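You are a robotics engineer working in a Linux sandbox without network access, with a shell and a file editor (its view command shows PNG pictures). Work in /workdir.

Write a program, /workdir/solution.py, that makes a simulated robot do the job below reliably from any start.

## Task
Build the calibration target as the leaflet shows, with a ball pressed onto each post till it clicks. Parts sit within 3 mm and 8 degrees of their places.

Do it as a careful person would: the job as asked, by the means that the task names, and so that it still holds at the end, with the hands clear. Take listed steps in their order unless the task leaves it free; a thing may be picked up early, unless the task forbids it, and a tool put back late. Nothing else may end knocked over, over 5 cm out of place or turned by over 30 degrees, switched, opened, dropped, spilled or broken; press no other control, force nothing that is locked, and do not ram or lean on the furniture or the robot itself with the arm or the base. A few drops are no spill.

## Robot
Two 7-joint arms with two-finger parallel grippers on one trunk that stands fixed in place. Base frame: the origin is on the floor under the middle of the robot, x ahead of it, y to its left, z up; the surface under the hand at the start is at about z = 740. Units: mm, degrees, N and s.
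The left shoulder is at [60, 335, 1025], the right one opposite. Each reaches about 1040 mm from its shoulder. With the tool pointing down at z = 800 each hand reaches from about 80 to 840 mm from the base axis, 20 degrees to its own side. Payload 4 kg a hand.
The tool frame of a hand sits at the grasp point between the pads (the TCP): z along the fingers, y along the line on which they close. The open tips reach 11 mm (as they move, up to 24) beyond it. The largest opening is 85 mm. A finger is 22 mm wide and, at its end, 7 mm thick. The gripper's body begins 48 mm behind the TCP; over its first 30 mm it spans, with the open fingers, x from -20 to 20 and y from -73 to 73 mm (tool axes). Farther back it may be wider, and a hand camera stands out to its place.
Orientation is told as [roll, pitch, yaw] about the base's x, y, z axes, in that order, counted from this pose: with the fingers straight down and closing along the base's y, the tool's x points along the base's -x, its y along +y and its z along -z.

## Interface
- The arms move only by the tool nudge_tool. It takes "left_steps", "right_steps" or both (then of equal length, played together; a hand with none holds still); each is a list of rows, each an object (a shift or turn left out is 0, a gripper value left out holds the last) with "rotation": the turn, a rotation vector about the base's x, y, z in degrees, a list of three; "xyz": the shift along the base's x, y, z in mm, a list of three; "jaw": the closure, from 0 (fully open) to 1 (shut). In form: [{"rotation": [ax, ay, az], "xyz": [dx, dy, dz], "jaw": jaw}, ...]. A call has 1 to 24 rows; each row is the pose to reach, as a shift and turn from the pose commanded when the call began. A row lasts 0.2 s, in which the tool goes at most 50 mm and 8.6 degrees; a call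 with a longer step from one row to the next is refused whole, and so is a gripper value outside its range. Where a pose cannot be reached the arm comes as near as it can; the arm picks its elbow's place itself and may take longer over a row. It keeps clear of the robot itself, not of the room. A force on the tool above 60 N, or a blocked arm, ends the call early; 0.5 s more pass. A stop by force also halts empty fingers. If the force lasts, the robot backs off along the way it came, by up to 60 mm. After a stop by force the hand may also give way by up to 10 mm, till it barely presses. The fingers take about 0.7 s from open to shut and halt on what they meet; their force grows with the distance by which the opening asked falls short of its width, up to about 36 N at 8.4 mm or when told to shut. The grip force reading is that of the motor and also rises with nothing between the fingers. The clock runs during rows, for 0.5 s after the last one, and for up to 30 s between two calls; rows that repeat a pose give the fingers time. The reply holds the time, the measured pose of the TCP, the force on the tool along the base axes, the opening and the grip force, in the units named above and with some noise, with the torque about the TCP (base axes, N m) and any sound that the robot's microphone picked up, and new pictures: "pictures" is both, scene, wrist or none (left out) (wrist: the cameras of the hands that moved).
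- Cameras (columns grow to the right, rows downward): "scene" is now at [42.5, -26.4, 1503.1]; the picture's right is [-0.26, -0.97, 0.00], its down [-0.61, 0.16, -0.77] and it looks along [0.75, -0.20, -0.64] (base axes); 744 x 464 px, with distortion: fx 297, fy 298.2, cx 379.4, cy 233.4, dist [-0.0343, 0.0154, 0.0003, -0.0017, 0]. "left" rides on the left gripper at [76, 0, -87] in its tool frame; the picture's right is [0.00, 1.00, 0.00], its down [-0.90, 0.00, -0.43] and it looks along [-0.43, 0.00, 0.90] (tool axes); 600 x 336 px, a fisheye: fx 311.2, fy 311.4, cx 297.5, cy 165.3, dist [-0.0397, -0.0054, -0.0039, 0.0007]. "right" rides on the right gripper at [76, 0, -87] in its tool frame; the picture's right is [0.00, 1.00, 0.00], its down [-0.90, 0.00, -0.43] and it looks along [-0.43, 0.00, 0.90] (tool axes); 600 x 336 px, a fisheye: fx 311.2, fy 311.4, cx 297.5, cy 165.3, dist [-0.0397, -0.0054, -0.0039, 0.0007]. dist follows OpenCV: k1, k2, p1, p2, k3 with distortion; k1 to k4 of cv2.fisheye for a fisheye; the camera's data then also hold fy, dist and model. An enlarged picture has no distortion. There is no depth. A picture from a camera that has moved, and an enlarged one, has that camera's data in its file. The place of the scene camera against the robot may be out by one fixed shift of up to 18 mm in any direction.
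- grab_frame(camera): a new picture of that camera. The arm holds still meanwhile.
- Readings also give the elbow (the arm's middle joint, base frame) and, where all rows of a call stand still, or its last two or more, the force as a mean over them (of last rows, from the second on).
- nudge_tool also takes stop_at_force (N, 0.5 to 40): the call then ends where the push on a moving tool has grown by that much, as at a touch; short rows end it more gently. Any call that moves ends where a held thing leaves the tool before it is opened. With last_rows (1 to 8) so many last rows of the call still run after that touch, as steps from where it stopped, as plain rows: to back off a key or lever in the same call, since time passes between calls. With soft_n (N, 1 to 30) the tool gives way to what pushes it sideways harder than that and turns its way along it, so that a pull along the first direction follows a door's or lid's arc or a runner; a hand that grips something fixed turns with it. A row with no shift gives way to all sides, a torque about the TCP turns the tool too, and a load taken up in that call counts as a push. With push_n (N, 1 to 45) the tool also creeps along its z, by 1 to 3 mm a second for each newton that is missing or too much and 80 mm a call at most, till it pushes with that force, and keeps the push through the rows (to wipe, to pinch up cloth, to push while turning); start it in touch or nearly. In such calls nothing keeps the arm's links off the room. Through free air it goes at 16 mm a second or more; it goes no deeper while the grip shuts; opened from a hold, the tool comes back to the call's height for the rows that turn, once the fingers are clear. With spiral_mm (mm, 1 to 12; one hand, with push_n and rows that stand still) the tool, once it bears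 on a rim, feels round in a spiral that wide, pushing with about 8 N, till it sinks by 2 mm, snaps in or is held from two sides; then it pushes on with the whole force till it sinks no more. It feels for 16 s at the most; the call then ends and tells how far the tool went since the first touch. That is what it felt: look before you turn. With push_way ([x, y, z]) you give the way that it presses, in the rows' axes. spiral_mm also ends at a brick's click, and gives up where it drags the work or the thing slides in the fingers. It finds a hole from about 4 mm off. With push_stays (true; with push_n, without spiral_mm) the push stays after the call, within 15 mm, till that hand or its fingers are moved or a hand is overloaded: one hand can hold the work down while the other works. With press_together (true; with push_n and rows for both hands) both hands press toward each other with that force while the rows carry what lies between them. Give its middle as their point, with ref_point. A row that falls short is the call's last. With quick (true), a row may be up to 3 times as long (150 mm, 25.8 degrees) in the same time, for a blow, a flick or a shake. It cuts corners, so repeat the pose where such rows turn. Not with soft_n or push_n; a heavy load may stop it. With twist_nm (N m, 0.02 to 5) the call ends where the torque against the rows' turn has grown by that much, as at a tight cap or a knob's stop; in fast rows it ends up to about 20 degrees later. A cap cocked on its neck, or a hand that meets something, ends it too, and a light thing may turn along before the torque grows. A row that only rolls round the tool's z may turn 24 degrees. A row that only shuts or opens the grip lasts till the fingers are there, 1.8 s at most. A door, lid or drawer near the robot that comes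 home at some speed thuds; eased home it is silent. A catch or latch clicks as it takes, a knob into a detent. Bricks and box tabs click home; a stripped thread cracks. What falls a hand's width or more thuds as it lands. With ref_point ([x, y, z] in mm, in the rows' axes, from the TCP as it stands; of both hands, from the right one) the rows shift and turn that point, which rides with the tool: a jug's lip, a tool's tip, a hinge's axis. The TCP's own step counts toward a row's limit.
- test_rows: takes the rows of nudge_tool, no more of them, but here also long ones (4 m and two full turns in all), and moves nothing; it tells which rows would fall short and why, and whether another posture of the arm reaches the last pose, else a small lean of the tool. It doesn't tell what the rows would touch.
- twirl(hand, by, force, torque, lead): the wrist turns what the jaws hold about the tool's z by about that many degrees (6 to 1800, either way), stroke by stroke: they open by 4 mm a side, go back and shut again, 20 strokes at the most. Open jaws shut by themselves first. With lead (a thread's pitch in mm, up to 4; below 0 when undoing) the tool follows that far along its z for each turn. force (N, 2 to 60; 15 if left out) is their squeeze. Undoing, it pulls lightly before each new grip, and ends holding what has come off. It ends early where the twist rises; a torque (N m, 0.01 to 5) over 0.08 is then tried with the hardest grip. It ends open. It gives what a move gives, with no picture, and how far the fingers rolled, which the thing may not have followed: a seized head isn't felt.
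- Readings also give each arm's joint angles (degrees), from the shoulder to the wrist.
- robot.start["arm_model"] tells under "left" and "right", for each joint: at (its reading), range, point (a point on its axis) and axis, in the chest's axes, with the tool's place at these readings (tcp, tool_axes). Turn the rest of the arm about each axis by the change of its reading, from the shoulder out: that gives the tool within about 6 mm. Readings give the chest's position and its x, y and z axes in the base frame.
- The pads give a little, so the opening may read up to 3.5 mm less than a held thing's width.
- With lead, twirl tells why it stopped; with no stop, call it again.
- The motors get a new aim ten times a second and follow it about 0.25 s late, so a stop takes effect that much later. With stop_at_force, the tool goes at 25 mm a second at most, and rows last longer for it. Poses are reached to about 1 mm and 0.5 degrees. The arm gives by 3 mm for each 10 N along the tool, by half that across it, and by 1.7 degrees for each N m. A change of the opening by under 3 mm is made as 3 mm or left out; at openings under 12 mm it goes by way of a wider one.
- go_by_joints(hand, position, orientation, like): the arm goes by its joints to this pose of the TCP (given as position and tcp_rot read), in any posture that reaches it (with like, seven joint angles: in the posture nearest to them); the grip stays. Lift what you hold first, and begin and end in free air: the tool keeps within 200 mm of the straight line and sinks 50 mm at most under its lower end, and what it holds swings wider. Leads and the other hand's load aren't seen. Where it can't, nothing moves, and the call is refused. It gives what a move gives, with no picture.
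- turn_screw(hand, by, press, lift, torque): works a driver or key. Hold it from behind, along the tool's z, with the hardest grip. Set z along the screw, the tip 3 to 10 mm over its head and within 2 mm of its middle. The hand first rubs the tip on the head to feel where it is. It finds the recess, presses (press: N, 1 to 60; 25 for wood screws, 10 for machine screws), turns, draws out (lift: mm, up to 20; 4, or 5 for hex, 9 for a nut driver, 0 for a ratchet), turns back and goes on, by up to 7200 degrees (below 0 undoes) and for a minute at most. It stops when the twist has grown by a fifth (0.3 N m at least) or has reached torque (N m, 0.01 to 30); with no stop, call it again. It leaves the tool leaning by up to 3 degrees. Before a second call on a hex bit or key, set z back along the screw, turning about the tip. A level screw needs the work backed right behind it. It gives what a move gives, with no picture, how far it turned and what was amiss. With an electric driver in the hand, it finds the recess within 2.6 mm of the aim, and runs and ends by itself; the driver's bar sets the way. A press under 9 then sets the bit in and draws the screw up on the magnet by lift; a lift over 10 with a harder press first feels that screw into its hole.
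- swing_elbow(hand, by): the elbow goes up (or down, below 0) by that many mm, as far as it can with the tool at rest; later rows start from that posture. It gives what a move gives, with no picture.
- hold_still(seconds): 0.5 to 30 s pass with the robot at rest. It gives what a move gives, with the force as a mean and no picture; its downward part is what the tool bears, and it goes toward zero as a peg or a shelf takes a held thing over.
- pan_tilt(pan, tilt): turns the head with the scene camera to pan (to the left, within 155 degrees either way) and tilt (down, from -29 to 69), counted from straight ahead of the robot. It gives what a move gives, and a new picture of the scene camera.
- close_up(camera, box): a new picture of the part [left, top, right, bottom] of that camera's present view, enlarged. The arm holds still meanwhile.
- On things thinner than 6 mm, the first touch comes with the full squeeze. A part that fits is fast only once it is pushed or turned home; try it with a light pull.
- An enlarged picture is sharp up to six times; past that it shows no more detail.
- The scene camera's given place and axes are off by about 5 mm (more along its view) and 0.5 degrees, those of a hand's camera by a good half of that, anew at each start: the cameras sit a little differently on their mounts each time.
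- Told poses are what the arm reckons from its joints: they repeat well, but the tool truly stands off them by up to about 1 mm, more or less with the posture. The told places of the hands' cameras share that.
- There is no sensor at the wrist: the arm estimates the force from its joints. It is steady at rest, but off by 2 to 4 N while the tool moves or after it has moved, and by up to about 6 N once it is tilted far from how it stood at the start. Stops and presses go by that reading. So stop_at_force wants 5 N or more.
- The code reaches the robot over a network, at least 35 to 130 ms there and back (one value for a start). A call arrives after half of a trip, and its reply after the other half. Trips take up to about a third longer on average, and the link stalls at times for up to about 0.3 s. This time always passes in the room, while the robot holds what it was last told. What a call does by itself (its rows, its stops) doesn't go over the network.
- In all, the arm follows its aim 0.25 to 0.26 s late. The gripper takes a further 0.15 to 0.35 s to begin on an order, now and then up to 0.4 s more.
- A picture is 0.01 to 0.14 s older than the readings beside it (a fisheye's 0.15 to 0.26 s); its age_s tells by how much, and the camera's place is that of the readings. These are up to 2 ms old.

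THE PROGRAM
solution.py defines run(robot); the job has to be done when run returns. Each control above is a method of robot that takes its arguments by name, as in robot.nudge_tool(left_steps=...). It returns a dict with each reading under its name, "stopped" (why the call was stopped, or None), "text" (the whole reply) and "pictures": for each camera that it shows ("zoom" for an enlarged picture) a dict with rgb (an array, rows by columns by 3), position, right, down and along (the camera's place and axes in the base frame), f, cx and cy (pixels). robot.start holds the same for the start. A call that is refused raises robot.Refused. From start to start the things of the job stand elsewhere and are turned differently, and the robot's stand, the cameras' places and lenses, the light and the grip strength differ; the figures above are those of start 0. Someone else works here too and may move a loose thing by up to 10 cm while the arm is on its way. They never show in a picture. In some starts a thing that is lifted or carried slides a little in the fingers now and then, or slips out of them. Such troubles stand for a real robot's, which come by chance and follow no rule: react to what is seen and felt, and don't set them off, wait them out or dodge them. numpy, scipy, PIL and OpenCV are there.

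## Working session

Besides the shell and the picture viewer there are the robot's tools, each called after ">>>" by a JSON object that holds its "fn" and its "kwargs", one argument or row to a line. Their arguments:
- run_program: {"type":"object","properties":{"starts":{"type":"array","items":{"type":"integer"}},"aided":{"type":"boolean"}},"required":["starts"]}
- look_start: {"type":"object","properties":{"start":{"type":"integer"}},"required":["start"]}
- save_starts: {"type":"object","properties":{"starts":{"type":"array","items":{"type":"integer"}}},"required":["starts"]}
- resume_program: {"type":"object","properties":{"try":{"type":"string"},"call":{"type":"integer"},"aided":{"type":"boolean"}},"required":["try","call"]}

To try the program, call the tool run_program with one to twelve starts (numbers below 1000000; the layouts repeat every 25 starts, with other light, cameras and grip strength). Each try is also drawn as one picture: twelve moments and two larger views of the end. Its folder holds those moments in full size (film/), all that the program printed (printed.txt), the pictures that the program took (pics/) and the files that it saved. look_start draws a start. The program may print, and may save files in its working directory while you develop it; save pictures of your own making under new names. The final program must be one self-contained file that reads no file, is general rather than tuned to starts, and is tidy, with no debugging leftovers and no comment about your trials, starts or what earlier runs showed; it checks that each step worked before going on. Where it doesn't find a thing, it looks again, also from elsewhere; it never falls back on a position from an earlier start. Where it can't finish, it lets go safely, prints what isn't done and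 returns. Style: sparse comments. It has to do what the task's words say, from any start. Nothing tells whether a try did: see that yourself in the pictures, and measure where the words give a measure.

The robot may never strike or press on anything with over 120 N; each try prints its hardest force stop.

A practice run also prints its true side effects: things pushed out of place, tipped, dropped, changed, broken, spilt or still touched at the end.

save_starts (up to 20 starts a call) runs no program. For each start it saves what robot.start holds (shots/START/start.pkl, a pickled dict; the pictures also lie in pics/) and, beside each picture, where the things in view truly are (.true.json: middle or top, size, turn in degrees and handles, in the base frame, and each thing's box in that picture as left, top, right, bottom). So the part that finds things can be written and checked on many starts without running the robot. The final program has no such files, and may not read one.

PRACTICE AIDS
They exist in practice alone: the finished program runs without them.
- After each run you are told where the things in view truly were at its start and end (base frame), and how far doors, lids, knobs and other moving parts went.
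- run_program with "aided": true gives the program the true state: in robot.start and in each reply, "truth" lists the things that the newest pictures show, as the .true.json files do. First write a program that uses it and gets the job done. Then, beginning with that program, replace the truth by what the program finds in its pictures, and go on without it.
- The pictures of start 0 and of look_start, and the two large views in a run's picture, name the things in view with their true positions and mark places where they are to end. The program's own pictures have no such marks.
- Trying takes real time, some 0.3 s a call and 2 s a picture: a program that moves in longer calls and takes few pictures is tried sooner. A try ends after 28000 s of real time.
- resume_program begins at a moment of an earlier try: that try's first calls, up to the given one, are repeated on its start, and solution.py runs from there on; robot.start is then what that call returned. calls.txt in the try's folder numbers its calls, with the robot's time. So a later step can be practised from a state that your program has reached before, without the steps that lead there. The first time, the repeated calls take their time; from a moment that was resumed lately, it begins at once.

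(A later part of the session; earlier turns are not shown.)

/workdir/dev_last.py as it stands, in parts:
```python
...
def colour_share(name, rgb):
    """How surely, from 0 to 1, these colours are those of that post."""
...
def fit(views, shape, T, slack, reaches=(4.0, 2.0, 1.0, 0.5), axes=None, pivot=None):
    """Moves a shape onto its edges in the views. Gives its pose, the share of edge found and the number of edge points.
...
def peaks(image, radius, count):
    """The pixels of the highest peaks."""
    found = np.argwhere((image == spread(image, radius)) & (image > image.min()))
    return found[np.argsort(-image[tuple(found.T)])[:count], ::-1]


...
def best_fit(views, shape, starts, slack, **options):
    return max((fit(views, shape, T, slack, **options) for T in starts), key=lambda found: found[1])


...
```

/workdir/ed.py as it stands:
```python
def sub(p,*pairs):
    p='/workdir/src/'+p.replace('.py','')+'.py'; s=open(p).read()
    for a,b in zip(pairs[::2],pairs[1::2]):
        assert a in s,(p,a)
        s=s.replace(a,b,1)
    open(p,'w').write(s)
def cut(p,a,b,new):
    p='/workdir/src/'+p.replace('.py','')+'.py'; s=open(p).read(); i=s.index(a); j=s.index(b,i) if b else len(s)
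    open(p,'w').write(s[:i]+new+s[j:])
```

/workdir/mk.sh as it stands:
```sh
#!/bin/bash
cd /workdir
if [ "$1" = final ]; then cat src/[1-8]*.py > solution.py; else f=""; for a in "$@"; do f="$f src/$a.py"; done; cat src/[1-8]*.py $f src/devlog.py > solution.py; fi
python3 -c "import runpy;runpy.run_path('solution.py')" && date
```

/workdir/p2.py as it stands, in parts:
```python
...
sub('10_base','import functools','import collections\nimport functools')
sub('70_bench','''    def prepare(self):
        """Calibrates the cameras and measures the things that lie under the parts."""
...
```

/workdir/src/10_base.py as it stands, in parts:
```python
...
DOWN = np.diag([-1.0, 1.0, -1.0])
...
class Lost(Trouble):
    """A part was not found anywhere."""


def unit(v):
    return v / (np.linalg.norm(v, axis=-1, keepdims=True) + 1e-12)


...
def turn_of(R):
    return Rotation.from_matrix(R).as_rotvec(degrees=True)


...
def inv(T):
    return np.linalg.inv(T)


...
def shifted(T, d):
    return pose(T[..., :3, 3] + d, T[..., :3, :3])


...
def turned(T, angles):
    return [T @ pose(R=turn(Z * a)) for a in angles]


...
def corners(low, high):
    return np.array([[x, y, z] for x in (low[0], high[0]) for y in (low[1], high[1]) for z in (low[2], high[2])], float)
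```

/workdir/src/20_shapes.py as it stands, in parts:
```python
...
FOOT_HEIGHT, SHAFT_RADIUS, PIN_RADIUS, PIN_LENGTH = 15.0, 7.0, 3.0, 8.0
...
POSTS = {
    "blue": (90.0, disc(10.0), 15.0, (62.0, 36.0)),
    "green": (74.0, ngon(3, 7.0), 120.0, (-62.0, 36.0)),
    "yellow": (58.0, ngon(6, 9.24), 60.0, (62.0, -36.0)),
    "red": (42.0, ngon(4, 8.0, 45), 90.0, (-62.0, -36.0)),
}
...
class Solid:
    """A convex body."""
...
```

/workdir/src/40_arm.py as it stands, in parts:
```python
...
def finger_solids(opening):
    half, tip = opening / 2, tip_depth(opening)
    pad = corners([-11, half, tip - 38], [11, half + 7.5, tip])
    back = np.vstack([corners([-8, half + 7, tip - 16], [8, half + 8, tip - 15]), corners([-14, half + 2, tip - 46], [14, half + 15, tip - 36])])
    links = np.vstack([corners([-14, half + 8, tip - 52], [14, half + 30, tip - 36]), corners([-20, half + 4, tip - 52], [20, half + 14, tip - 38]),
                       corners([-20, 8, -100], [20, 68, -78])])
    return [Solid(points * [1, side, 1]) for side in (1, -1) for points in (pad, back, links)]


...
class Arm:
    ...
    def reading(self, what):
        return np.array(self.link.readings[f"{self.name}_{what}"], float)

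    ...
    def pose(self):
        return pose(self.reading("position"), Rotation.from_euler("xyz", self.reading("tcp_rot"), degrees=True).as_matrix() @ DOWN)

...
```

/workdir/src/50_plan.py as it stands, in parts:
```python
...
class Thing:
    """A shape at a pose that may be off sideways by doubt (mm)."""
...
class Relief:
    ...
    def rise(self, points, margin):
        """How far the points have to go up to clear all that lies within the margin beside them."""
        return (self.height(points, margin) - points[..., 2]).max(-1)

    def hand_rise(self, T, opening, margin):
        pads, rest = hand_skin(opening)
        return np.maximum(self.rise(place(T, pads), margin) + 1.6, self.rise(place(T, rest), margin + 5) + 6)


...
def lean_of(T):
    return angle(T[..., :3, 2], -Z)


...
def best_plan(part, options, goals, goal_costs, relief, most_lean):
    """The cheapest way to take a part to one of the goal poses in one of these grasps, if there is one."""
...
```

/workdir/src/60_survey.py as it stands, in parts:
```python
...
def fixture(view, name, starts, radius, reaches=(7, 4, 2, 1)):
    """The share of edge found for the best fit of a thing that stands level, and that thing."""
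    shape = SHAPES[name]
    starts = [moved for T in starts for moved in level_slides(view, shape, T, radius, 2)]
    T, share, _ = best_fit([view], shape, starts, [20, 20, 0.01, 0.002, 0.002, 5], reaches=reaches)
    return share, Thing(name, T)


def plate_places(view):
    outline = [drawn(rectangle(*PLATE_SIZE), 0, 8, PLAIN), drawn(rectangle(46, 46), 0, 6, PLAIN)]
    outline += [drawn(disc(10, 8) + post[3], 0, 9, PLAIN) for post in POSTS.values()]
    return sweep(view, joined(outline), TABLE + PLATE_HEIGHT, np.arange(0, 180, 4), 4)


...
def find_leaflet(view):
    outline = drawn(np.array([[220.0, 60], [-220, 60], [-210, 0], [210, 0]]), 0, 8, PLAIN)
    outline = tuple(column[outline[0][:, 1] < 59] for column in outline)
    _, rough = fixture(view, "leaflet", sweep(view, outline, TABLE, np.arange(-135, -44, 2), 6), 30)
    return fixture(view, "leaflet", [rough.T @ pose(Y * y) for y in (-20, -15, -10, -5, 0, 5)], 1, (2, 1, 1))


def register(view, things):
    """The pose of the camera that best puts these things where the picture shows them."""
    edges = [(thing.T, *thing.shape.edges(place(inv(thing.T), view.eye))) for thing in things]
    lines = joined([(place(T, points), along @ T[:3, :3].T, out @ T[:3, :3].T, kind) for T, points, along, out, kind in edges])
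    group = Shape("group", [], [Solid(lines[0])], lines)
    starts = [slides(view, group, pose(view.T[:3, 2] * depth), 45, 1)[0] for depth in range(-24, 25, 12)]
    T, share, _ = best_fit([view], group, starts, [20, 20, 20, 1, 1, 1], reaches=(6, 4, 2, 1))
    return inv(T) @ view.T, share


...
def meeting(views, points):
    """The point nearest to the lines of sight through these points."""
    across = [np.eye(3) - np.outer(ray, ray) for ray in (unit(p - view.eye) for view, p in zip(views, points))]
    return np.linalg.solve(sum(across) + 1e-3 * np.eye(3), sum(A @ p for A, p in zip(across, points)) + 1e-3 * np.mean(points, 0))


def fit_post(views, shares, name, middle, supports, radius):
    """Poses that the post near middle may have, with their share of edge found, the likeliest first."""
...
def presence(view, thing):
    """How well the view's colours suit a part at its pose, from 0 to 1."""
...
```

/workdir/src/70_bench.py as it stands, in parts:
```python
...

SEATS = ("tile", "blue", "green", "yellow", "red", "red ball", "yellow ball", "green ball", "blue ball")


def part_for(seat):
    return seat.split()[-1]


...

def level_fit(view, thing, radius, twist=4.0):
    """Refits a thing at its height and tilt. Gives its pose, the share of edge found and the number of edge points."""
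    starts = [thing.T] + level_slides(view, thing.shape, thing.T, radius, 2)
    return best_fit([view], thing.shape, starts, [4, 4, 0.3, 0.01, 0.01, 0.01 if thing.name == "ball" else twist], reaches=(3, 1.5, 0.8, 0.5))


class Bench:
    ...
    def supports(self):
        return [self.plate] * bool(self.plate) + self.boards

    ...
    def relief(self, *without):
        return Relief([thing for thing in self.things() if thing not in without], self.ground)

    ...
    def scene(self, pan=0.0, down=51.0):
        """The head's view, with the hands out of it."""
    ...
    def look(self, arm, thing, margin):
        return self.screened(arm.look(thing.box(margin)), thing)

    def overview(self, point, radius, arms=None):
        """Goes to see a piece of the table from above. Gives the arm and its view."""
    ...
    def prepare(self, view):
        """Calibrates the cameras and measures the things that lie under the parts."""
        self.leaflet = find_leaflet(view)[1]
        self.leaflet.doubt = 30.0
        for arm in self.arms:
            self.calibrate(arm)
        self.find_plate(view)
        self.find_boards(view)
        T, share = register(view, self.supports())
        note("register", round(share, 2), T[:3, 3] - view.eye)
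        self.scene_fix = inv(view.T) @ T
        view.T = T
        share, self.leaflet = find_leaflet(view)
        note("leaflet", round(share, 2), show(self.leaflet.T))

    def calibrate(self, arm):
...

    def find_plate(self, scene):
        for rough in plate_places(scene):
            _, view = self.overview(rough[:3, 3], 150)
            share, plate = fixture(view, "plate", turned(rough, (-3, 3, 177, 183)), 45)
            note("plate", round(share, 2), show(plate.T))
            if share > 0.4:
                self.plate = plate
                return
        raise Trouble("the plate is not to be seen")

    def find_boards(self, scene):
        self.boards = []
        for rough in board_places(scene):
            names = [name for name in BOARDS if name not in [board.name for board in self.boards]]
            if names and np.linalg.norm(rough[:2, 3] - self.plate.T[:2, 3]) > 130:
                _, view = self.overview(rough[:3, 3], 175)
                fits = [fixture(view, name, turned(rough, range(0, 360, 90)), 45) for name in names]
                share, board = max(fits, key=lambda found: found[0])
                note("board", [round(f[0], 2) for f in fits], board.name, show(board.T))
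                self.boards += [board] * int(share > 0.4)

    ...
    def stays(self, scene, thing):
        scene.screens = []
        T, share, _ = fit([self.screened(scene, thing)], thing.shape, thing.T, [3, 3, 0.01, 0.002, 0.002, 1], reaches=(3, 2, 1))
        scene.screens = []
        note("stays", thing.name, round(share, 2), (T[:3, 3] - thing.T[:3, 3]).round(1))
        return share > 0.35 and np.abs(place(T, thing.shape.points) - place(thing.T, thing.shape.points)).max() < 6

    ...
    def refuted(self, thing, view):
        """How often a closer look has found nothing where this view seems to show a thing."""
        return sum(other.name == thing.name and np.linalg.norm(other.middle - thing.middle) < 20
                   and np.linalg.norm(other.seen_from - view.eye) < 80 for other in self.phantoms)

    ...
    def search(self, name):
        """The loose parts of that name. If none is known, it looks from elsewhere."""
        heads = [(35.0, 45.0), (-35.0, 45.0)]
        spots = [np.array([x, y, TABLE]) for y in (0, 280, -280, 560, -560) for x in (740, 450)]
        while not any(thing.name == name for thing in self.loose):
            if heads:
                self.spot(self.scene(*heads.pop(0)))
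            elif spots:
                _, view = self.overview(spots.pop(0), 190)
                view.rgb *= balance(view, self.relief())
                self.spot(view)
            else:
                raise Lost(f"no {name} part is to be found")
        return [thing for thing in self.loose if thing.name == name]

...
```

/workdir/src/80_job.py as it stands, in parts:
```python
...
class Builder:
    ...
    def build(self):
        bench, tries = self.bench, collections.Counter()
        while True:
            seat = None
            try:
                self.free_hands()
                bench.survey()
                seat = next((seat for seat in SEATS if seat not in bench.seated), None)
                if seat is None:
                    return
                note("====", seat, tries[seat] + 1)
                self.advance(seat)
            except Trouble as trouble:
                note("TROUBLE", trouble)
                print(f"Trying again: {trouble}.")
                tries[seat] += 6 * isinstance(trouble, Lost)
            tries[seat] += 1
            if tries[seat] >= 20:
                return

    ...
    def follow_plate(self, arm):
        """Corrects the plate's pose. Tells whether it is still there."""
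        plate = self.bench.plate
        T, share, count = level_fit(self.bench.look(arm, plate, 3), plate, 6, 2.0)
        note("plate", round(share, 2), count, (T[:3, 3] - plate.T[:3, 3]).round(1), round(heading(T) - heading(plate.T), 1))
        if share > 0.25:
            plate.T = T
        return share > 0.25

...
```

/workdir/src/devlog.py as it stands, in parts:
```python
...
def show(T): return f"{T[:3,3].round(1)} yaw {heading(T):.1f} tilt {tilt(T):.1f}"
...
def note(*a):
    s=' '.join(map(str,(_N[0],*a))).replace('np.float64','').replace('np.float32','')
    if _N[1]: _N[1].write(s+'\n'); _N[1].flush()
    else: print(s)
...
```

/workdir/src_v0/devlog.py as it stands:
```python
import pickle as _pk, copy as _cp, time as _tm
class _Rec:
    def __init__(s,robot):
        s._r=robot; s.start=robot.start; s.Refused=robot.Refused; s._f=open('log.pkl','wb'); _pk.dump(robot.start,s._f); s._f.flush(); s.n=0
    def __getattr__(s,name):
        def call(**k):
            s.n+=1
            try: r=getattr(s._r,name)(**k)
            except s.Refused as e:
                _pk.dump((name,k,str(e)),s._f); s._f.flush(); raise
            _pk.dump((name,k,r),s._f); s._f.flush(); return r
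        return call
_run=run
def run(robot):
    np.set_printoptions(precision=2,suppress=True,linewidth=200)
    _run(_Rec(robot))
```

View /workdir/pics/m.png

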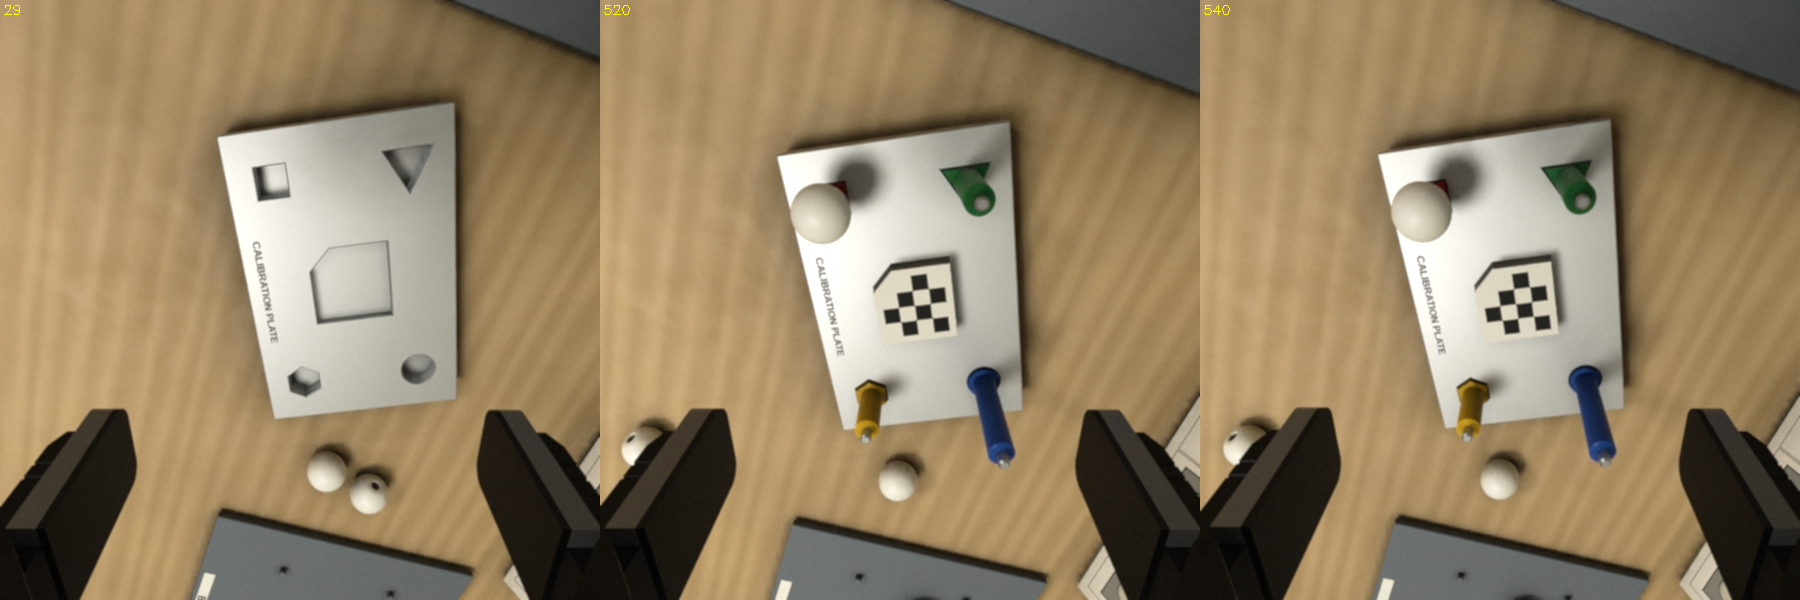

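```bash
cd /workdir && for f in runs/02*/notes.txt; do awk '$2=="plate" && /yaw/ {print $3; exit}' $f; done | sort -n | tr '\n' ' '; echo; for f in runs/02*/notes.txt; do awk '$2=="board" {printf "%s%s ", $3,$4}' $f; echo; done | sort | uniq | head -40; cat runs/02*/notes.txt | awk '$2=="stays" && $3=="plate" {print $4}' | sort -n | uniq -c | head -30 | tr '\n' ' '; echo;  cat runs/02[0-3]*/notes.txt | awk '$2=="plate" && !/yaw/ {print $3}' | sort -n | uniq -c | head -20 | tr '\n' ' '
```

```text
0.53 0.55 0.57 0.6 0.6 0.61 0.62 0.62 0.66 0.67 0.68 0.69 0.71 0.71 0.72 0.73 0.74 0.77 0.78 0.78 0.78 0.79 0.81 0.84 0.86 
[0.39,0.51] [0.53]post 
[0.42,0.53] [0.57]post 
[0.43,0.55] [0.6]post 
[0.46,0.57] [0.56]post 
[0.46,0.58] [0.5]post 
[0.47,0.59] [0.47]post 
[0.48,0.6] [0.54]post 
[0.49,0.59] [0.6]post 
[0.49,0.61] [0.58]post 
[0.49,0.62] [0.55]post 
[0.5,0.62] [0.57]post 
[0.51,0.63] [0.53]post 
[0.51,0.63] [0.56]post 
[0.52,0.63] [0.54]post 
[0.52,0.65] [0.53]post 
[0.53,0.68] [0.59]post 
[0.54,0.61] [0.49]post 
[0.54,0.66] [0.48]post 
[0.54,0.66] [0.52]post 
[0.54,0.67] [0.52]post 
[0.54,0.67] [0.5]post 
[0.56,0.63] [0.48]post 
[0.59,0.69] [0.45]post 
[0.63,0.67] [0.45]post 
[0.72,0.46] [0.59]ball 
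      1 0.07       2 0.08       2 0.09       7 0.1       6 0.11       3 0.12       2 0.41       5 0.43       3 0.44       2 0.45       6 0.46       9 0.47      10 0.48      14 0.49       3 0.5       6 0.51       9 0.52      16 0.53      36 0.54      26 0.55      23 0.56      29 0.57      30 0.58      21 0.59      19 0.6      24 0.61      37 0.62      13 0.63      17 0.64      15 0.65 
      1 0.33       1 0.34       1 0.37       3 0.39       1 0.4       2 0.41       2 0.42       9 0.43       1 0.44       3 0.45       3 0.46       1 0.47       2 0.48       5 0.49       5 0.5       8 0.51       4 0.52       4 0.53      12 0.54       7 0.55 
```

```bash
cd /workdir && python3 - <<'E'
exec(open('ed.py').read())
cut('70_bench','''    def find_plate(self, scene):''','''    def find_boards''','''    def find_plate(self, scene):
        def score(share, plate):
            parts = [Thing(seat, plate.T @ T) for seat, T in self.seated.items() if part_for(seat) != "ball"]
            return share + 0.04 * sum(presence(view, part) > 0.5 for part in parts), plate

        for other in itertools.chain([scene], (self.scene(*head) for head in GLANCES)):
            for rough in plate_places(other):
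                _, view = self.overview(rough[:3, 3], 150)
                fits = [score(*fixture(view, "plate", turned(rough, (half - 3, half + 3)), 45)) for half in (0, 180)]
                share, plate = max(fits, key=lambda found: found[0])
                note("plate", round(share, 2), show(plate.T), [round(f[0], 2) for f in fits])
                if share > 0.33:
                    self.plate = plate
                    return
        raise Lost("the plate is not to be seen")

''')
sub('70_bench','int(share > 0.4)','int(share > 0.33)','return share > 0.35 and','return share > 0.27 and','''        heads = [(35.0, 45.0), (-35.0, 45.0)]
''','''        heads = list(GLANCES)
''','''"blue ball")

''','''"blue ball")
GLANCES = ((35.0, 45.0), (-35.0, 45.0))

''')
E
./mk.sh e8; cat runs/0[12]*/notes.txt | awk '$2=="board"' | cut -c1-60 | awk '{print $3,$4}' | tr -d '[],' | awk '{m=$1; if($2+0>m) m=$2+0; print m}' | sort -n | head -12 | tr '\n' ' '
```

```text
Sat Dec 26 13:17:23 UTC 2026
0.42 0.42 0.43 0.44 0.44 0.45 0.45 0.45 0.46 0.46 0.46 0.46 
```

>>> {"fn": "resume_program", "kwargs": {
  "try": "024_start47",
  "call": 511
}}

```text
start 47: the program crashed; ended at 812 s after 0 calls; force stops 0; side effects: none; picture: runs/025_start47/film.png
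truly, at the start (base frame, mm): socket plate middle [624.0, 131.0, 751.0], turned -67.0 degrees; red post middle [631.0, 437.0, 770.0], turned -92.0 degrees; yellow post middle [766.0, 533.0, 748.0], turned -8.0 degrees; green post middle [480.0, 410.0, 777.0], turned 64.0 degrees; blue post middle [722.0, 333.0, 794.0], turned -92.0 degrees; chequered tile middle [680.0, -316.0, 756.0], turned 162.0 degrees; white gauge ball middle [686.0, -27.0, 753.0], turned -139.0 degrees; white gauge ball middle [650.0, -15.0, 753.0], turned 36.0 degrees; white gauge ball middle [778.0, 237.0, 753.0], turned -164.0 degrees; white gauge ball middle [772.0, -223.0, 762.0], turned 146.0 degrees; post board middle [674.0, 385.0, 748.0], turned -92.0 degrees; ball board middle [686.0, -199.0, 747.0], turned -93.0 degrees
truly, at the end (base frame, mm): socket plate middle [624.0, 131.0, 751.0], turned -67.0 degrees; red post middle [567.0, 174.0, 771.0], turned 113.0 degrees; yellow post middle [615.0, 60.0, 779.0], turned 52.0 degrees; green post middle [636.0, 205.0, 787.0], turned 52.0 degrees; blue post middle [681.0, 88.0, 795.0], turned -109.0 degrees; chequered tile middle [624.0, 131.0, 765.0], turned -67.0 degrees; white gauge ball middle [471.0, -31.0, 753.0], turned -94.0 degrees; white gauge ball middle [650.0, -15.0, 753.0], turned 36.0 degrees; white gauge ball middle [567.0, 174.0, 797.0], turned 171.0 degrees; white gauge ball middle [705.0, -153.0, 762.0], turned 147.0 degrees; green hose plug middle [406.0, 792.0, 756.0], turned 0.0 degrees; red hose plug middle [447.0, 792.0, 756.0], turned 0.0 degrees
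Traceback (most recent call last):
  File "solution.py", line 2163, in run
    _run(_Rec(robot))
    ~~~~^^^^^^^^^^^^^
  File "solution.py", line 2109, in run
    bench = Bench(robot)
  File "solution.py", line 1535, in __init__
    self.arms = [Arm(self.link, name) for name in HANDS]
                 ~~~^^^^^^^^^^^^^^^^^
  File "solution.py", line 627, in __init__
    self.lens = link.robot.start["pictures"][name]
                ~~~~~~~~~~~~~~~~~~~~~~~~~~~~^^^^^^
KeyError: 'left'
```

```bash
cd /workdir && cat > mk.sh <<'E'
#!/bin/bash
cd /workdir
if [ "$1" = final ]; then python3 - <<'P'
import glob,re
parts=[''.join(l for l in open(f) if not l.lstrip().startswith('note(')).strip('\n') for f in sorted(glob.glob('src/[1-8]*.py'))]
s='\n\n\n'.join(parts)+'\n'
assert 'note(' not in s
open('solution.py','w').write(s)
P
else f=""; for a in "$@"; do f="$f src/$a.py"; done; cat src/[1-8]*.py $f src/devlog.py > solution.py; fi
python3 -c "import runpy;runpy.run_path('solution.py')" && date
E
./mk.sh final; cat > lint.py <<'E'
import ast,collections,re
s=open('solution.py').read(); t=ast.parse(s)
loads=collections.Counter()
for n in ast.walk(t):
    if isinstance(n,ast.Name) and isinstance(n.ctx,ast.Load): loads[n.id]+=1
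    if isinstance(n,ast.Attribute) and isinstance(n.ctx,ast.Load): loads[n.attr]+=1
for n in ast.walk(t):
    if isinstance(n,(ast.FunctionDef,ast.ClassDef)) and not loads[n.name] and not n.name.startswith('__'): print('unused def',n.name)
    if isinstance(n,ast.Attribute) and isinstance(n.ctx,ast.Store) and not loads[n.attr]: print('unused attr',n.attr,n.lineno)
    if isinstance(n,ast.FunctionDef):
        st={x.id for x in ast.walk(n) if isinstance(x,ast.Name) and isinstance(x.ctx,ast.Store)}|{a.arg for a in n.args.args}
        ld={x.id for x in ast.walk(n) if isinstance(x,ast.Name) and isinstance(x.ctx,ast.Load)}
        if st-ld-{'_','self'}: print('unused local',n.name,st-ld-{'_','self'})
for n in t.body:
    if isinstance(n,ast.Assign):
        for x in ast.walk(n.targets[0]):
            if isinstance(x,ast.Name) and not loads[x.id]: print('unused global',x.id)
L=s.split('\n'); print(len(L),'lines; longest',sorted(map(len,L))[-5:],'over 130:',sum(len(l)>130 for l in L),'over 120:',sum(len(l)>120 for l in L))
E
python3 lint.py; python3 -c "import pyflakes" ; python3 -c "import black"
```

```text
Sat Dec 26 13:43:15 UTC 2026
unused def run
unused local prepare {'share'}
unused local follow_plate {'count'}
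unused local aim {'count', 'share'}
2089 lines; longest [145, 148, 149, 149, 151] over 130: 22 over 120: 59Traceback (most recent call last):
  File "<string>", line 1, in <module>
    import pyflakes
ModuleNotFoundError: No module named 'pyflakes'
Traceback (most recent call last):
  File "<string>", line 1, in <module>
    import black
ModuleNotFoundError: No module named 'black'
```

```bash
cd /workdir && grep -nH '.\{131,\}' src/[1-8]*.py | grep -v 'note('
```

```text
src/40_arm.py:15:    back = np.vstack([corners([-8, half + 7, tip - 16], [8, half + 8, tip - 15]), corners([-14, half + 2, tip - 46], [14, half + 15, tip - 36])])
src/40_arm.py:16:    links = np.vstack([corners([-14, half + 8, tip - 52], [14, half + 30, tip - 36]), corners([-20, half + 4, tip - 52], [20, half + 14, tip - 38]),
src/40_arm.py:115:        return pose(self.reading("position"), Rotation.from_euler("xyz", self.reading("tcp_rot"), degrees=True).as_matrix() @ DOWN)
src/40_arm.py:195:            rows = [{"xyz": (T[:3, 3] - base[:3, 3]).tolist(), "rotation": turn_of(T[:3, :3] @ base[:3, :3].T).tolist()} for T in chunk]
src/40_arm.py:279:        T, share, _ = best_fit(views, pads, starts, [9, 9, 9, 0.3, 0.3, 0.3], reaches=(6, 3, 1.5, 0.7, 0.4), pivot=DOWN @ CAMERA_MOUNT[:3, 3])
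src/50_plan.py:88:            heights = [max(FOOT_HEIGHT + 2.5 + droop, POSTS[name][0] - (30 if abs(lean) <= 60 else 42) + slide)] if abs(lean) < 160 else []
src/50_plan.py:139:    return sum(np.where(relief.hand_rise(T, opening, margin) > 0.5, cost, 0) for margin, cost in ((2, np.inf), (4, 2.0), (8, 0.7), (14, 0.3)))
src/50_plan.py:218:            lies += [(turn(axis * (tilt(part.T) - left)) @ part.T[:3, :3], fine) for left, fine in ((10, 2.0), (20, 5.0), (100, 9.0))
src/50_plan.py:280:            cost = shift_cost + length / gain / 2 + (lean_of(starts) / 20) ** 2 + np.where(rolls & (offset > grasp), np.inf, abs(offset) / 6)
src/50_plan.py:294:    """Tool poses that show a point at these angles (aside, and toward the fingers) from the tool's z: poses, lines of sight, costs."""
src/50_plan.py:302:    cost = strain(arm, T) + (lean_of(T) / 25) ** 2 + (away - distance) / 100 + np.linalg.norm(T[:, :3, 3] - arm.pose[:3, 3], axis=1) / 1500
src/50_plan.py:341:            blocked = max(np.where(sideways > 12, relief.rise(swept, 6) + 5, 0).max(), np.where(sideways > 60, relief.rise(swept, 26) + 10, 0).max())
src/60_survey.py:192:    return peaks((cv2.GaussianBlur(white, (0, 0), 0.45 * size) - cv2.GaussianBlur(white, (0, 0), 1.3 * size)) * free, 0.8 * size, count)
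src/60_survey.py:237:    fits = [best_fit([view], shape, slides(view, shape, pose(middle), 16, 3), slack, reaches=(3, 1.5, 0.7, 0.4)) for view in views]
src/70_bench.py:25:    return best_fit([view], thing.shape, starts, [4, 4, 0.3, 0.01, 0.01, 0.01 if thing.name == "ball" else twist], reaches=(3, 1.5, 0.8, 0.5))
src/70_bench.py:109:        view.screens += [(solid, arm.pose @ arm.held) for arm in self.arms if arm.part and arm.part is not subject for solid in arm.part.shape.cover]
src/70_bench.py:242:                if np.linalg.norm(np.cross(ball.middle - view.eye, unit(thing.middle - view.eye))) < 7 and not self.refuted(ball, view):
src/70_bench.py:295:            T, share = fit_post(views, [colour_share(part.name, view.rgb) for view in views], part.name, meeting(views, points), None, 22)[0]
src/80_job.py:79:        plan = best_plan(arm.part, [(arm, arm.grip, inv(arm.held)[None], np.zeros(1))], goals, costs, self.bench.relief(), most_lean)
src/80_job.py:145:        T, share, _ = fit(views, part.shape, part.T, [0.8, 0.2, 0.15, 0.1 * free, 0.4 * free, 2 * free], reaches=(1.5, 0.8, 0.5), axes=axes)
src/80_job.py:179:            T, share, count = fit([bench.look(arm, post, 6)], post.shape, post.T, [0.7, 0.7, 0.2, 0.1, 0.1, 2], reaches=(2, 1, 0.5))
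src/80_job.py:229:        T, share, _ = fit([bench.look(arm, part, 12)], part.shape, goal, [3, 3, 0.5] + [0.01 if name == "ball" else 3] * 3, reaches=(3, 1.5, 0.8, 0.5))
```

```bash
cd /workdir && cp -r src src_bak_1343 && python3 - <<'E'
exec(open('ed.py').read())
cut('40_arm','''    back = np.vstack([corners([-8, half + 7''','''    return [Solid(points * [1, side, 1])''','''    back = np.vstack([corners([-8, half + 7, tip - 16], [8, half + 8, tip - 15]),
                      corners([-14, half + 2, tip - 46], [14, half + 15, tip - 36])])
    links = np.vstack([corners([-14, half + 8, tip - 52], [14, half + 30, tip - 36]),
                       corners([-20, half + 4, tip - 52], [20, half + 14, tip - 38]), corners([-20, 8, -100], [20, 68, -78])])
''')
sub('40_arm','''        return pose(self.reading("position"), Rotation.from_euler("xyz", self.reading("tcp_rot"), degrees=True).as_matrix() @ DOWN)
''','''        R = Rotation.from_euler("xyz", self.reading("tcp_rot"), degrees=True).as_matrix()
        return pose(self.reading("position"), R @ DOWN)
''','''            rows = [{"xyz": (T[:3, 3] - base[:3, 3]).tolist(), "rotation": turn_of(T[:3, :3] @ base[:3, :3].T).tolist()} for T in chunk]
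''','''            rows = [{"xyz": (T[:3, 3] - base[:3, 3]).tolist(), "rotation": turn_of(T[:3, :3] @ base[:3, :3].T).tolist()}
                    for T in chunk]
''','''[9, 9, 9, 0.3, 0.3, 0.3], reaches=(6, 3, 1.5, 0.7, 0.4), pivot=DOWN''','''[9, 9, 9, 0.3, 0.3, 0.3], reaches=(6, 3, 1.5, 0.7, 0.4),
                               pivot=DOWN''')
sub('50_plan','''            heights = [max(FOOT_HEIGHT + 2.5 + droop, POSTS[name][0] - (30 if abs(lean) <= 60 else 42) + slide)] if abs(lean) < 160 else []
''','''            height = max(FOOT_HEIGHT + 2.5 + droop, POSTS[name][0] - (30 if abs(lean) <= 60 else 42) + slide)
            heights = [height] if abs(lean) < 160 else []
''','''    return sum(np.where(relief.hand_rise(T, opening, margin) > 0.5, cost, 0) for margin, cost in ((2, np.inf), (4, 2.0), (8, 0.7), (14, 0.3)))
''','''    return sum(np.where(relief.hand_rise(T, opening, margin) > 0.5, cost, 0)
               for margin, cost in ((2, np.inf), (4, 2.0), (8, 0.7), (14, 0.3)))
''','''@ part.T[:3, :3], fine) for left, fine in ((10, 2.0), (20, 5.0), (100, 9.0))
                     if left <''','''@ part.T[:3, :3], fine)
                     for left, fine in ((10, 2.0), (20, 5.0), (100, 9.0)) if left <''',
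''' + (lean_of(starts) / 20) ** 2 + np.where(rolls & (offset > grasp), np.inf, abs(offset) / 6)
''',''' + (lean_of(starts) / 20) ** 2
            cost += np.where(rolls & (offset > grasp), np.inf, abs(offset) / 6)
''','''"""Tool poses that show a point at these angles (aside, and toward the fingers) from the tool's z: poses, lines of sight, costs."""''',
'''"""Tool poses, lines of sight and costs for seeing a point at these angles (aside, down) from the tool's z."""''',
''' + (away - distance) / 100 + np.linalg.norm(T[:, :3, 3] - arm.pose[:3, 3], axis=1) / 1500
''',''' + (away - distance) / 100
    cost += np.linalg.norm(T[:, :3, 3] - arm.pose[:3, 3], axis=1) / 1500
''','''relief.rise(swept, 6) + 5, 0).max(), np.where(''','''relief.rise(swept, 6) + 5, 0).max(),
                          np.where(''')
sub('60_survey','''    return peaks((cv2.GaussianBlur(white, (0, 0), 0.45 * size) - cv2.GaussianBlur(white, (0, 0), 1.3 * size)) * free, 0.8 * size, count)
''','''    blobs = cv2.GaussianBlur(white, (0, 0), 0.45 * size) - cv2.GaussianBlur(white, (0, 0), 1.3 * size)
    return peaks(blobs * free, 0.8 * size, count)
''','''slack, reaches=(3, 1.5, 0.7, 0.4)) for view in views]''','''slack, reaches=(3, 1.5, 0.7, 0.4))
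            for view in views]''')
sub('70_bench','''def level_fit(view, thing, radius, twist=4.0):''','''def level_fit(view, thing, radius, yaw=4.0):''',
'''    return best_fit([view], thing.shape, starts, [4, 4, 0.3, 0.01, 0.01, 0.01 if thing.name == "ball" else twist], reaches=(3, 1.5, 0.8, 0.5))
''','''    slack = [4, 4, 0.3, 0.01, 0.01, 0.01 if thing.name == "ball" else yaw]
    return best_fit([view], thing.shape, starts, slack, reaches=(3, 1.5, 0.8, 0.5))
''','''if arm.part and arm.part is not subject for solid''','''if arm.part and arm.part is not subject
                         for solid''',
'''                if np.linalg.norm(np.cross(ball.middle - view.eye, unit(thing.middle - view.eye))) < 7 and not self.refuted(ball, view):
''','''                aside = np.linalg.norm(np.cross(ball.middle - view.eye, unit(thing.middle - view.eye)))
                if aside < 7 and not self.refuted(ball, view):
''','''            T, share = fit_post(views, [colour_share(part.name, view.rgb) for view in views], part.name, meeting(views, points), None, 22)[0]
''','''            shares = [colour_share(part.name, view.rgb) for view in views]
            T, share = fit_post(views, shares, part.name, meeting(views, points), None, 22)[0]
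''','''        T, share = register(view, self.supports())
        note("register", round(share, 2), T[:3, 3] - view.eye)
''','''        T = register(view, self.supports())
        note("register", T[:3, 3] - view.eye)
''','''        share, self.leaflet = find_leaflet(view)
        note("leaflet", round(share, 2), show(self.leaflet.T))
''','''        self.leaflet = find_leaflet(view)[1]
        note("leaflet", show(self.leaflet.T))
''')
sub('60_survey','''    T, share, _ = best_fit([view], group, starts, [20, 20, 20, 1, 1, 1], reaches=(6, 4, 2, 1))
    return inv(T) @ view.T, share
''','''    return inv(best_fit([view], group, starts, [20, 20, 20, 1, 1, 1], reaches=(6, 4, 2, 1))[0]) @ view.T
''','''for y in (-20, -15, -10, -5, 0, 5)], 1, (2, 1, 1))
''','''for y in (-20, -15, -10, -5, 0, 5)], 1, (2, 1, 1))[1]
''')
s=open('src/70_bench.py').read().replace('find_leaflet(view)[1]','find_leaflet(view)'); open('src/70_bench.py','w').write(s)
sub('80_job','''        plan = best_plan(arm.part, [(arm, arm.grip, inv(arm.held)[None], np.zeros(1))], goals, costs, self.bench.relief(), most_lean)
''','''        grasp = arm, arm.grip, inv(arm.held)[None], np.zeros(1)
        plan = best_plan(arm.part, [grasp], goals, costs, self.bench.relief(), most_lean)
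''','''        T, share, _ = fit(views, part.shape, part.T, [0.8, 0.2, 0.15, 0.1 * free, 0.4 * free, 2 * free], reaches=(1.5, 0.8, 0.5), axes=axes)
''','''        slack = [0.8, 0.2, 0.15, 0.1 * free, 0.4 * free, 2 * free]
        T, share, _ = fit(views, part.shape, part.T, slack, reaches=(1.5, 0.8, 0.5), axes=axes)
''','''            T, share, count = fit([bench.look(arm, post, 6)], post.shape, post.T, [0.7, 0.7, 0.2, 0.1, 0.1, 2], reaches=(2, 1, 0.5))
            note("post", round(share, 2), count, (T[:3, 3] - post.T[:3, 3]).round(1))
            goal = shifted(goal, (T[:3, 3] - post.T[:3, 3]) * [1, 1, 0])
''','''            T, share, _ = fit([bench.look(arm, post, 6)], post.shape, post.T, [0.7, 0.7, 0.2, 0.1, 0.1, 2], reaches=(2, 1, 0.5))
            note("post", round(share, 2), (T[:3, 3] - post.T[:3, 3]).round(1))
            if share > 0.2:
                goal = shifted(goal, (T[:3, 3] - post.T[:3, 3]) * [1, 1, 0])
''','''        T, share, _ = fit([bench.look(arm, part, 12)], part.shape, goal, [3, 3, 0.5] + [0.01 if name == "ball" else 3] * 3, reaches=(3, 1.5, 0.8, 0.5))
''','''        slack = [3, 3, 0.5] + [0.01 if name == "ball" else 3] * 3
        T, share, _ = fit([bench.look(arm, part, 12)], part.shape, goal, slack, reaches=(3, 1.5, 0.8, 0.5))
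''','''        T, share, count = level_fit(self.bench.look(arm, plate, 3), plate, 6, 2.0)
        note("plate", round(share, 2), count, ''','''        T, share, _ = level_fit(self.bench.look(arm, plate, 3), plate, 6, 2.0)
        note("plate", round(share, 2), ''',
'''            except Trouble as trouble:
                note("TROUBLE", trouble)''','''            except MISHAPS as trouble:
                note("TROUBLE", repr(trouble), "" if isinstance(trouble, Trouble) else __import__("traceback").format_exc())''',
'''            except Trouble as trouble:
                note("TROUBLE freeing", trouble)
''','''            except MISHAPS as trouble:
                note("TROUBLE freeing", repr(trouble))
                print(f"Letting go where it is: {trouble}.")
''','''    except Trouble as trouble:
        print(f"Stopped''','''    except MISHAPS as trouble:
        print(f"Stopped''')
sub('10_base','''    """A part was not found anywhere."""
''','''    """A thing was not found anywhere."""


MISHAPS = Trouble, IndexError, ValueError, cv2.error
''')
E
./mk.sh final && python3 lint.py; cat runs/02*/notes.txt | awk '$2=="post" {print $3}' | sort -n | head -8 | tr '\n' ' '; cat runs/02*/notes.txt | awk '$2=="verify" {print $3}' | sort -n | head -8 | tr '\n' ' '
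```

```text
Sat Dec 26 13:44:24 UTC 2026
unused def run
2111 lines; longest [130, 130, 130, 130, 130] over 130: 0 over 120: 39
0.23 0.28 0.34 0.38 0.42 0.43 0.44 0.54 0.59 0.62 0.68 0.68 0.68 0.69 0.69 0.69 
```

```bash
cd /workdir && ./mk.sh e6
```

```text
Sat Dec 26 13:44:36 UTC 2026
```

>>> {"fn": "run_program", "kwargs": {
  "starts": [26,28,29,32,33,34]
}}

```text
start 26: the program ran to its end; ended at 1961 s after 1224 calls; force stops 0; side effects: none; picture: runs/026_start26/film.png
truly, at the start (base frame, mm): socket plate middle [617.0, 55.0, 751.0], turned -72.0 degrees; red post middle [600.0, 393.0, 770.0], turned -78.0 degrees; yellow post middle [787.0, 472.0, 748.0], turned 104.0 degrees; green post middle [593.0, 174.0, 754.0], turned -153.0 degrees; blue post middle [714.0, 315.0, 794.0], turned -78.0 degrees; chequered tile middle [767.0, -273.0, 758.0], turned 152.0 degrees; white gauge ball middle [494.0, -112.0, 753.0], turned 152.0 degrees; white gauge ball middle [778.0, 6.0, 753.0], turned 5.0 degrees; white gauge ball middle [608.0, -306.0, 762.0], turned -159.0 degrees; white gauge ball middle [589.0, -230.0, 762.0], turned 113.0 degrees; post board middle [654.0, 354.0, 748.0], turned -78.0 degrees; ball board middle [676.0, -224.0, 747.0], turned -87.0 degrees
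truly, at the end (base frame, mm): socket plate middle [617.0, 55.0, 751.0], turned -72.0 degrees; red post middle [564.0, 103.0, 771.0], turned -72.0 degrees; yellow post middle [603.0, -15.0, 779.0], turned 48.0 degrees; green post middle [634.0, 128.0, 787.0], turned 48.0 degrees; blue post middle [671.0, 8.0, 795.0], turned -87.0 degrees; chequered tile middle [618.0, 56.0, 765.0], turned -72.0 degrees; white gauge ball middle [564.0, 103.0, 797.0], turned 169.0 degrees; white gauge ball middle [632.0, 126.0, 829.0], turned 25.0 degrees; white gauge ball middle [671.0, 8.0, 845.0], turned -90.0 degrees; white gauge ball middle [603.0, -15.0, 813.0], turned 132.0 degrees; green hose plug middle [406.0, 742.0, 756.0], turned 0.0 degrees; red hose plug middle [447.0, 742.0, 756.0], turned 0.0 degrees
Trying again: the tile part was dropped on purpose.
Trying again: the yellow part slipped out of the left hand.
Trying again: the yellow part was dropped on purpose.
Trying again: the red part was dropped on purpose.
Trying again: the red part was dropped on purpose.
Trying again: the ball part was dropped on purpose.
Trying again: the ball part was dropped on purpose.
Trying again: the ball part is not where it seemed.
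The calibration target is built.

start 28: the program ran to its end; ended at 1266 s after 845 calls; force stops 0; side effects: none; picture: runs/026_start28/film.png
truly, at the start (base frame, mm): socket plate middle [638.0, 25.0, 751.0], turned -87.0 degrees; red post middle [618.0, 301.0, 770.0], turned -86.0 degrees; yellow post middle [767.0, 288.0, 778.0], turned -91.0 degrees; green post middle [788.0, 98.0, 777.0], turned 112.0 degrees; blue post middle [720.0, 208.0, 794.0], turned -86.0 degrees; chequered tile middle [763.0, -68.0, 749.0], turned 123.0 degrees; white gauge ball middle [500.0, 69.0, 753.0], turned 5.0 degrees; white gauge ball middle [532.0, -86.0, 753.0], turned -54.0 degrees; white gauge ball middle [575.0, -438.0, 753.0], turned 17.0 degrees; white gauge ball middle [689.0, -113.0, 753.0], turned 92.0 degrees; post board middle [666.0, 254.0, 748.0], turned -86.0 degrees; ball board middle [668.0, -265.0, 747.0], turned -90.0 degrees
truly, at the end (base frame, mm): socket plate middle [639.0, 25.0, 751.0], turned -87.0 degrees; red post middle [618.0, 301.0, 770.0], turned -86.0 degrees; yellow post middle [570.0, -40.0, 760.0], turned 65.0 degrees; green post middle [668.0, 91.0, 787.0], turned 153.0 degrees; blue post middle [678.0, -34.0, 795.0], turned -107.0 degrees; chequered tile middle [639.0, 26.0, 765.0], turned -87.0 degrees; white gauge ball middle [500.0, 69.0, 753.0], turned 5.0 degrees; white gauge ball middle [532.0, -86.0, 753.0], turned -54.0 degrees; white gauge ball middle [575.0, -438.0, 753.0], turned 17.0 degrees; white gauge ball middle [689.0, -113.0, 753.0], turned 92.0 degrees; green hose plug middle [406.0, 692.0, 756.0], turned 0.0 degrees; red hose plug middle [447.0, 692.0, 756.0], turned 0.0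 degrees
Trying again: the tile part was dropped on purpose.
Trying again: the tile part was dropped on purpose.
Trying again: the yellow part was dropped on purpose.
Trying again: the yellow part was dropped on purpose.
Trying again: the yellow part was dropped on purpose.
Trying again: the yellow part was dropped on purpose.
Trying again: the fingers did not close well on the yellow part.
Trying again: the fingers did not close well on the yellow part.
Trying again: the fingers did not close well on the yellow part.
Trying again: the fingertips did not find the top of the yellow part.
Trying again: the fingers did not close well on the yellow part.
Trying again: the fingers did not close well on the yellow part.
Trying again: the fingers did not close well on the yellow part.
Trying again: the fingertips did not find the top of the yellow part.
Trying again: the fingers did not close well on the yellow part.
Trying again: the yellow part is not where it seemed.
Trying again: the fingers did not close well on the yellow part.
Trying again: the fingers did not close well on the yellow part.
Trying again: the fingertips did not find the top of the yellow part.
Trying again: the fingers did not close well on the yellow part.
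Trying again: the fingers did not close well on the yellow part.
Not done: yellow, red, red ball, yellow ball, green ball, blue ball.

start 29: the program ran to its end; ended at 830 s after 556 calls; force stops 0; side effects: none; picture: runs/026_start29/film.png
truly, at the start (base frame, mm): socket plate middle [553.0, 28.0, 751.0], turned -97.0 degrees; red post middle [576.0, 326.0, 770.0], turned -88.0 degrees; yellow post middle [376.0, 324.0, 769.0], turned -128.0 degrees; green post middle [616.0, 220.0, 786.0], turned 5.0 degrees; blue post middle [675.0, 229.0, 794.0], turned -88.0 degrees; chequered tile middle [540.0, -401.0, 757.0], turned -91.0 degrees; white gauge ball middle [563.0, -118.0, 753.0], turned -164.0 degrees; white gauge ball middle [723.0, -114.0, 753.0], turned -111.0 degrees; white gauge ball middle [684.0, -395.0, 762.0], turned 83.0 degrees; white gauge ball middle [671.0, -147.0, 753.0], turned 175.0 degrees; post board middle [623.0, 277.0, 748.0], turned -88.0 degrees; ball board middle [601.0, -291.0, 747.0], turned -95.0 degrees
truly, at the end (base frame, mm): socket plate middle [553.0, 28.0, 751.0], turned -97.0 degrees; red post middle [524.0, 94.0, 771.0], turned -97.0 degrees; yellow post middle [510.0, -29.0, 779.0], turned -157.0 degrees; green post middle [599.0, 87.0, 787.0], turned 23.0 degrees; blue post middle [581.0, -38.0, 795.0], turned -112.0 degrees; chequered tile middle [553.0, 29.0, 765.0], turned -97.0 degrees; white gauge ball middle [596.0, 86.0, 829.0], turned -155.0 degrees; white gauge ball middle [524.0, 94.0, 797.0], turned -87.0 degrees; white gauge ball middle [581.0, -38.0, 845.0], turned 122.0 degrees; white gauge ball middle [510.0, -29.0, 813.0], turned -162.0 degrees; green hose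 plug middle [356.0, 692.0, 756.0], turned 0.0 degrees; red hose plug middle [397.0, 692.0, 756.0], turned 0.0 degrees
Trying again: the blue part was dropped on purpose.
The calibration target is built.

start 32: the program ran to its end; ended at 876 s after 588 calls; force stops 0; side effects: none; picture: runs/026_start32/film.png
truly, at the start (base frame, mm): socket plate middle [611.0, -93.0, 751.0], turned -72.0 degrees; red post middle [579.0, 209.0, 770.0], turned -84.0 degrees; yellow post middle [651.0, 259.0, 778.0], turned 80.0 degrees; green post middle [460.0, 268.0, 777.0], turned -149.0 degrees; blue post middle [684.0, 120.0, 794.0], turned -84.0 degrees; chequered tile middle [478.0, -224.0, 749.0], turned -138.0 degrees; white gauge ball middle [642.0, -271.0, 762.0], turned 105.0 degrees; white gauge ball middle [789.0, -374.0, 753.0], turned 84.0 degrees; white gauge ball middle [788.0, -210.0, 753.0], turned -77.0 degrees; white gauge ball middle [708.0, -405.0, 762.0], turned 122.0 degrees; ball board middle [634.0, -378.0, 747.0], turned -95.0 degrees; post board middle [629.0, 165.0, 748.0], turned -84.0 degrees
truly, at the end (base frame, mm): socket plate middle [611.0, -93.0, 751.0], turned -72.0 degrees; red post middle [558.0, -45.0, 771.0], turned -73.0 degrees; yellow post middle [596.0, -163.0, 779.0], turned 47.0 degrees; green post middle [624.0, -22.0, 787.0], turned 168.0 degrees; blue post middle [664.0, -142.0, 795.0], turned -82.0 degrees; chequered tile middle [612.0, -93.0, 765.0], turned -72.0 degrees; white gauge ball middle [627.0, -23.0, 829.0], turned 122.0 degrees; white gauge ball middle [558.0, -45.0, 797.0], turned 131.0 degrees; white gauge ball middle [664.0, -142.0, 845.0], turned -60.0 degrees; white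 gauge ball middle [596.0, -163.0, 813.0], turned 158.0 degrees; green hose plug middle [406.0, 592.0, 756.0], turned 0.0 degrees; red hose plug middle [447.0, 592.0, 756.0], turned 0.0 degrees; hose board middle [380.0, 820.0, 744.0], turned -90.0 degrees
Trying again: the tile part was dropped on purpose.
Trying again: the ball part was dropped on purpose.
The calibration target is built.

start 33: the program ran to its end; ended at 905 s after 611 calls; force stops 0; side effects: none; picture: runs/026_start33/film.png
truly, at the start (base frame, mm): socket plate middle [626.0, -95.0, 751.0], turned -102.0 degrees; red post middle [615.0, 199.0, 770.0], turned -86.0 degrees; yellow post middle [694.0, 330.0, 769.0], turned -80.0 degrees; green post middle [756.0, 110.0, 786.0], turned -55.0 degrees; blue post middle [717.0, 106.0, 794.0], turned -86.0 degrees; chequered tile middle [610.0, -518.0, 749.0], turned -106.0 degrees; white gauge ball middle [543.0, -303.0, 762.0], turned -47.0 degrees; white gauge ball middle [775.0, -186.0, 753.0], turned -109.0 degrees; white gauge ball middle [716.0, -467.0, 762.0], turned 171.0 degrees; white gauge ball middle [757.0, -53.0, 753.0], turned 123.0 degrees; ball board middle [634.0, -357.0, 747.0], turned -94.0 degrees; post board middle [663.0, 152.0, 748.0], turned -86.0 degrees; calibration leaflet middle [909.0, -135.0, 873.0], turned -91.0 degrees
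truly, at the end (base frame, mm): socket plate middle [626.0, -95.0, 751.0], turned -102.0 degrees; red post middle [604.0, -27.0, 771.0], turned -102.0 degrees; yellow post middle [578.0, -148.0, 779.0], turned -102.0 degrees; green post middle [674.0, -45.0, 787.0], turned -102.0 degrees; blue post middle [648.0, -163.0, 795.0], turned -102.0 degrees; chequered tile middle [626.0, -95.0, 765.0], turned -102.0 degrees; white gauge ball middle [604.0, -27.0, 797.0], turned -28.0 degrees; white gauge ball middle [674.0, -42.0, 829.0], turned -90.0 degrees; white gauge ball middle [578.0, -148.0, 813.0], turned -157.0 degrees; white gauge ball middle [648.0, -163.0, 845.0], turned 126.0 degrees; green hose plug middle [406.0, 592.0, 756.0], turned 0.0 degrees; red hose plug middle [447.0, 592.0, 756.0], turned 0.0 degrees; hose board middle [380.0, 820.0, 744.0], turned -90.0 degrees
Trying again: the tile part has been moved.
Trying again: the tile part was dropped on purpose.
Trying again: the ball part is not where it seemed.
The calibration target is built.

start 34: the program ran to its end; ended at 1208 s after 774 calls; force stops 0; side effects: none; picture: runs/026_start34/film.png
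truly, at the start (base frame, mm): socket plate middle [654.0, 110.0, 751.0], turned -109.0 degrees; red post middle [623.0, 415.0, 770.0], turned -90.0 degrees; yellow post middle [493.0, 426.0, 769.0], turned 63.0 degrees; green post middle [796.0, 305.0, 750.0], turned 79.0 degrees; blue post middle [718.0, 315.0, 794.0], turned -90.0 degrees; chequered tile middle [686.0, -219.0, 758.0], turned -106.0 degrees; white gauge ball middle [828.0, -184.0, 753.0], turned 16.0 degrees; white gauge ball middle [493.0, -203.0, 753.0], turned 177.0 degrees; white gauge ball middle [517.0, 31.0, 753.0], turned 130.0 degrees; white gauge ball middle [688.0, -95.0, 762.0], turned 37.0 degrees; post board middle [668.0, 365.0, 748.0], turned -90.0 degrees; ball board middle [653.0, -152.0, 747.0], turned -91.0 degrees
truly, at the end (base frame, mm): socket plate middle [654.0, 110.0, 751.0], turned -109.0 degrees; red post middle [640.0, 181.0, 771.0], turned -109.0 degrees; yellow post middle [600.0, 63.0, 779.0], turned 11.0 degrees; green post middle [708.0, 154.0, 787.0], turned -109.0 degrees; blue post middle [668.0, 40.0, 795.0], turned -107.0 degrees; chequered tile middle [655.0, 110.0, 765.0], turned -109.0 degrees; white gauge ball middle [668.0, 40.0, 845.0], turned 42.0 degrees; white gauge ball middle [600.0, 63.0, 813.0], turned 173.0 degrees; white gauge ball middle [640.0, 181.0, 797.0], turned 143.0 degrees; white gauge ball middle [709.0, 157.0, 829.0], turned 73.0 degrees; green hose plug middle [406.0, 792.0, 756.0], turned 0.0 degrees; red hose plug middle [447.0, 792.0, 756.0], turned 0.0 degrees
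Trying again: the tile part was dropped on purpose.
Trying again: the tile part was dropped on purpose.
Trying again: the green part was dropped on purpose.
Trying again: the green part was dropped on purpose.
Trying again: the green part was dropped on purpose.
Trying again: the ball part was dropped on purpose.
The calibration target is built.
```

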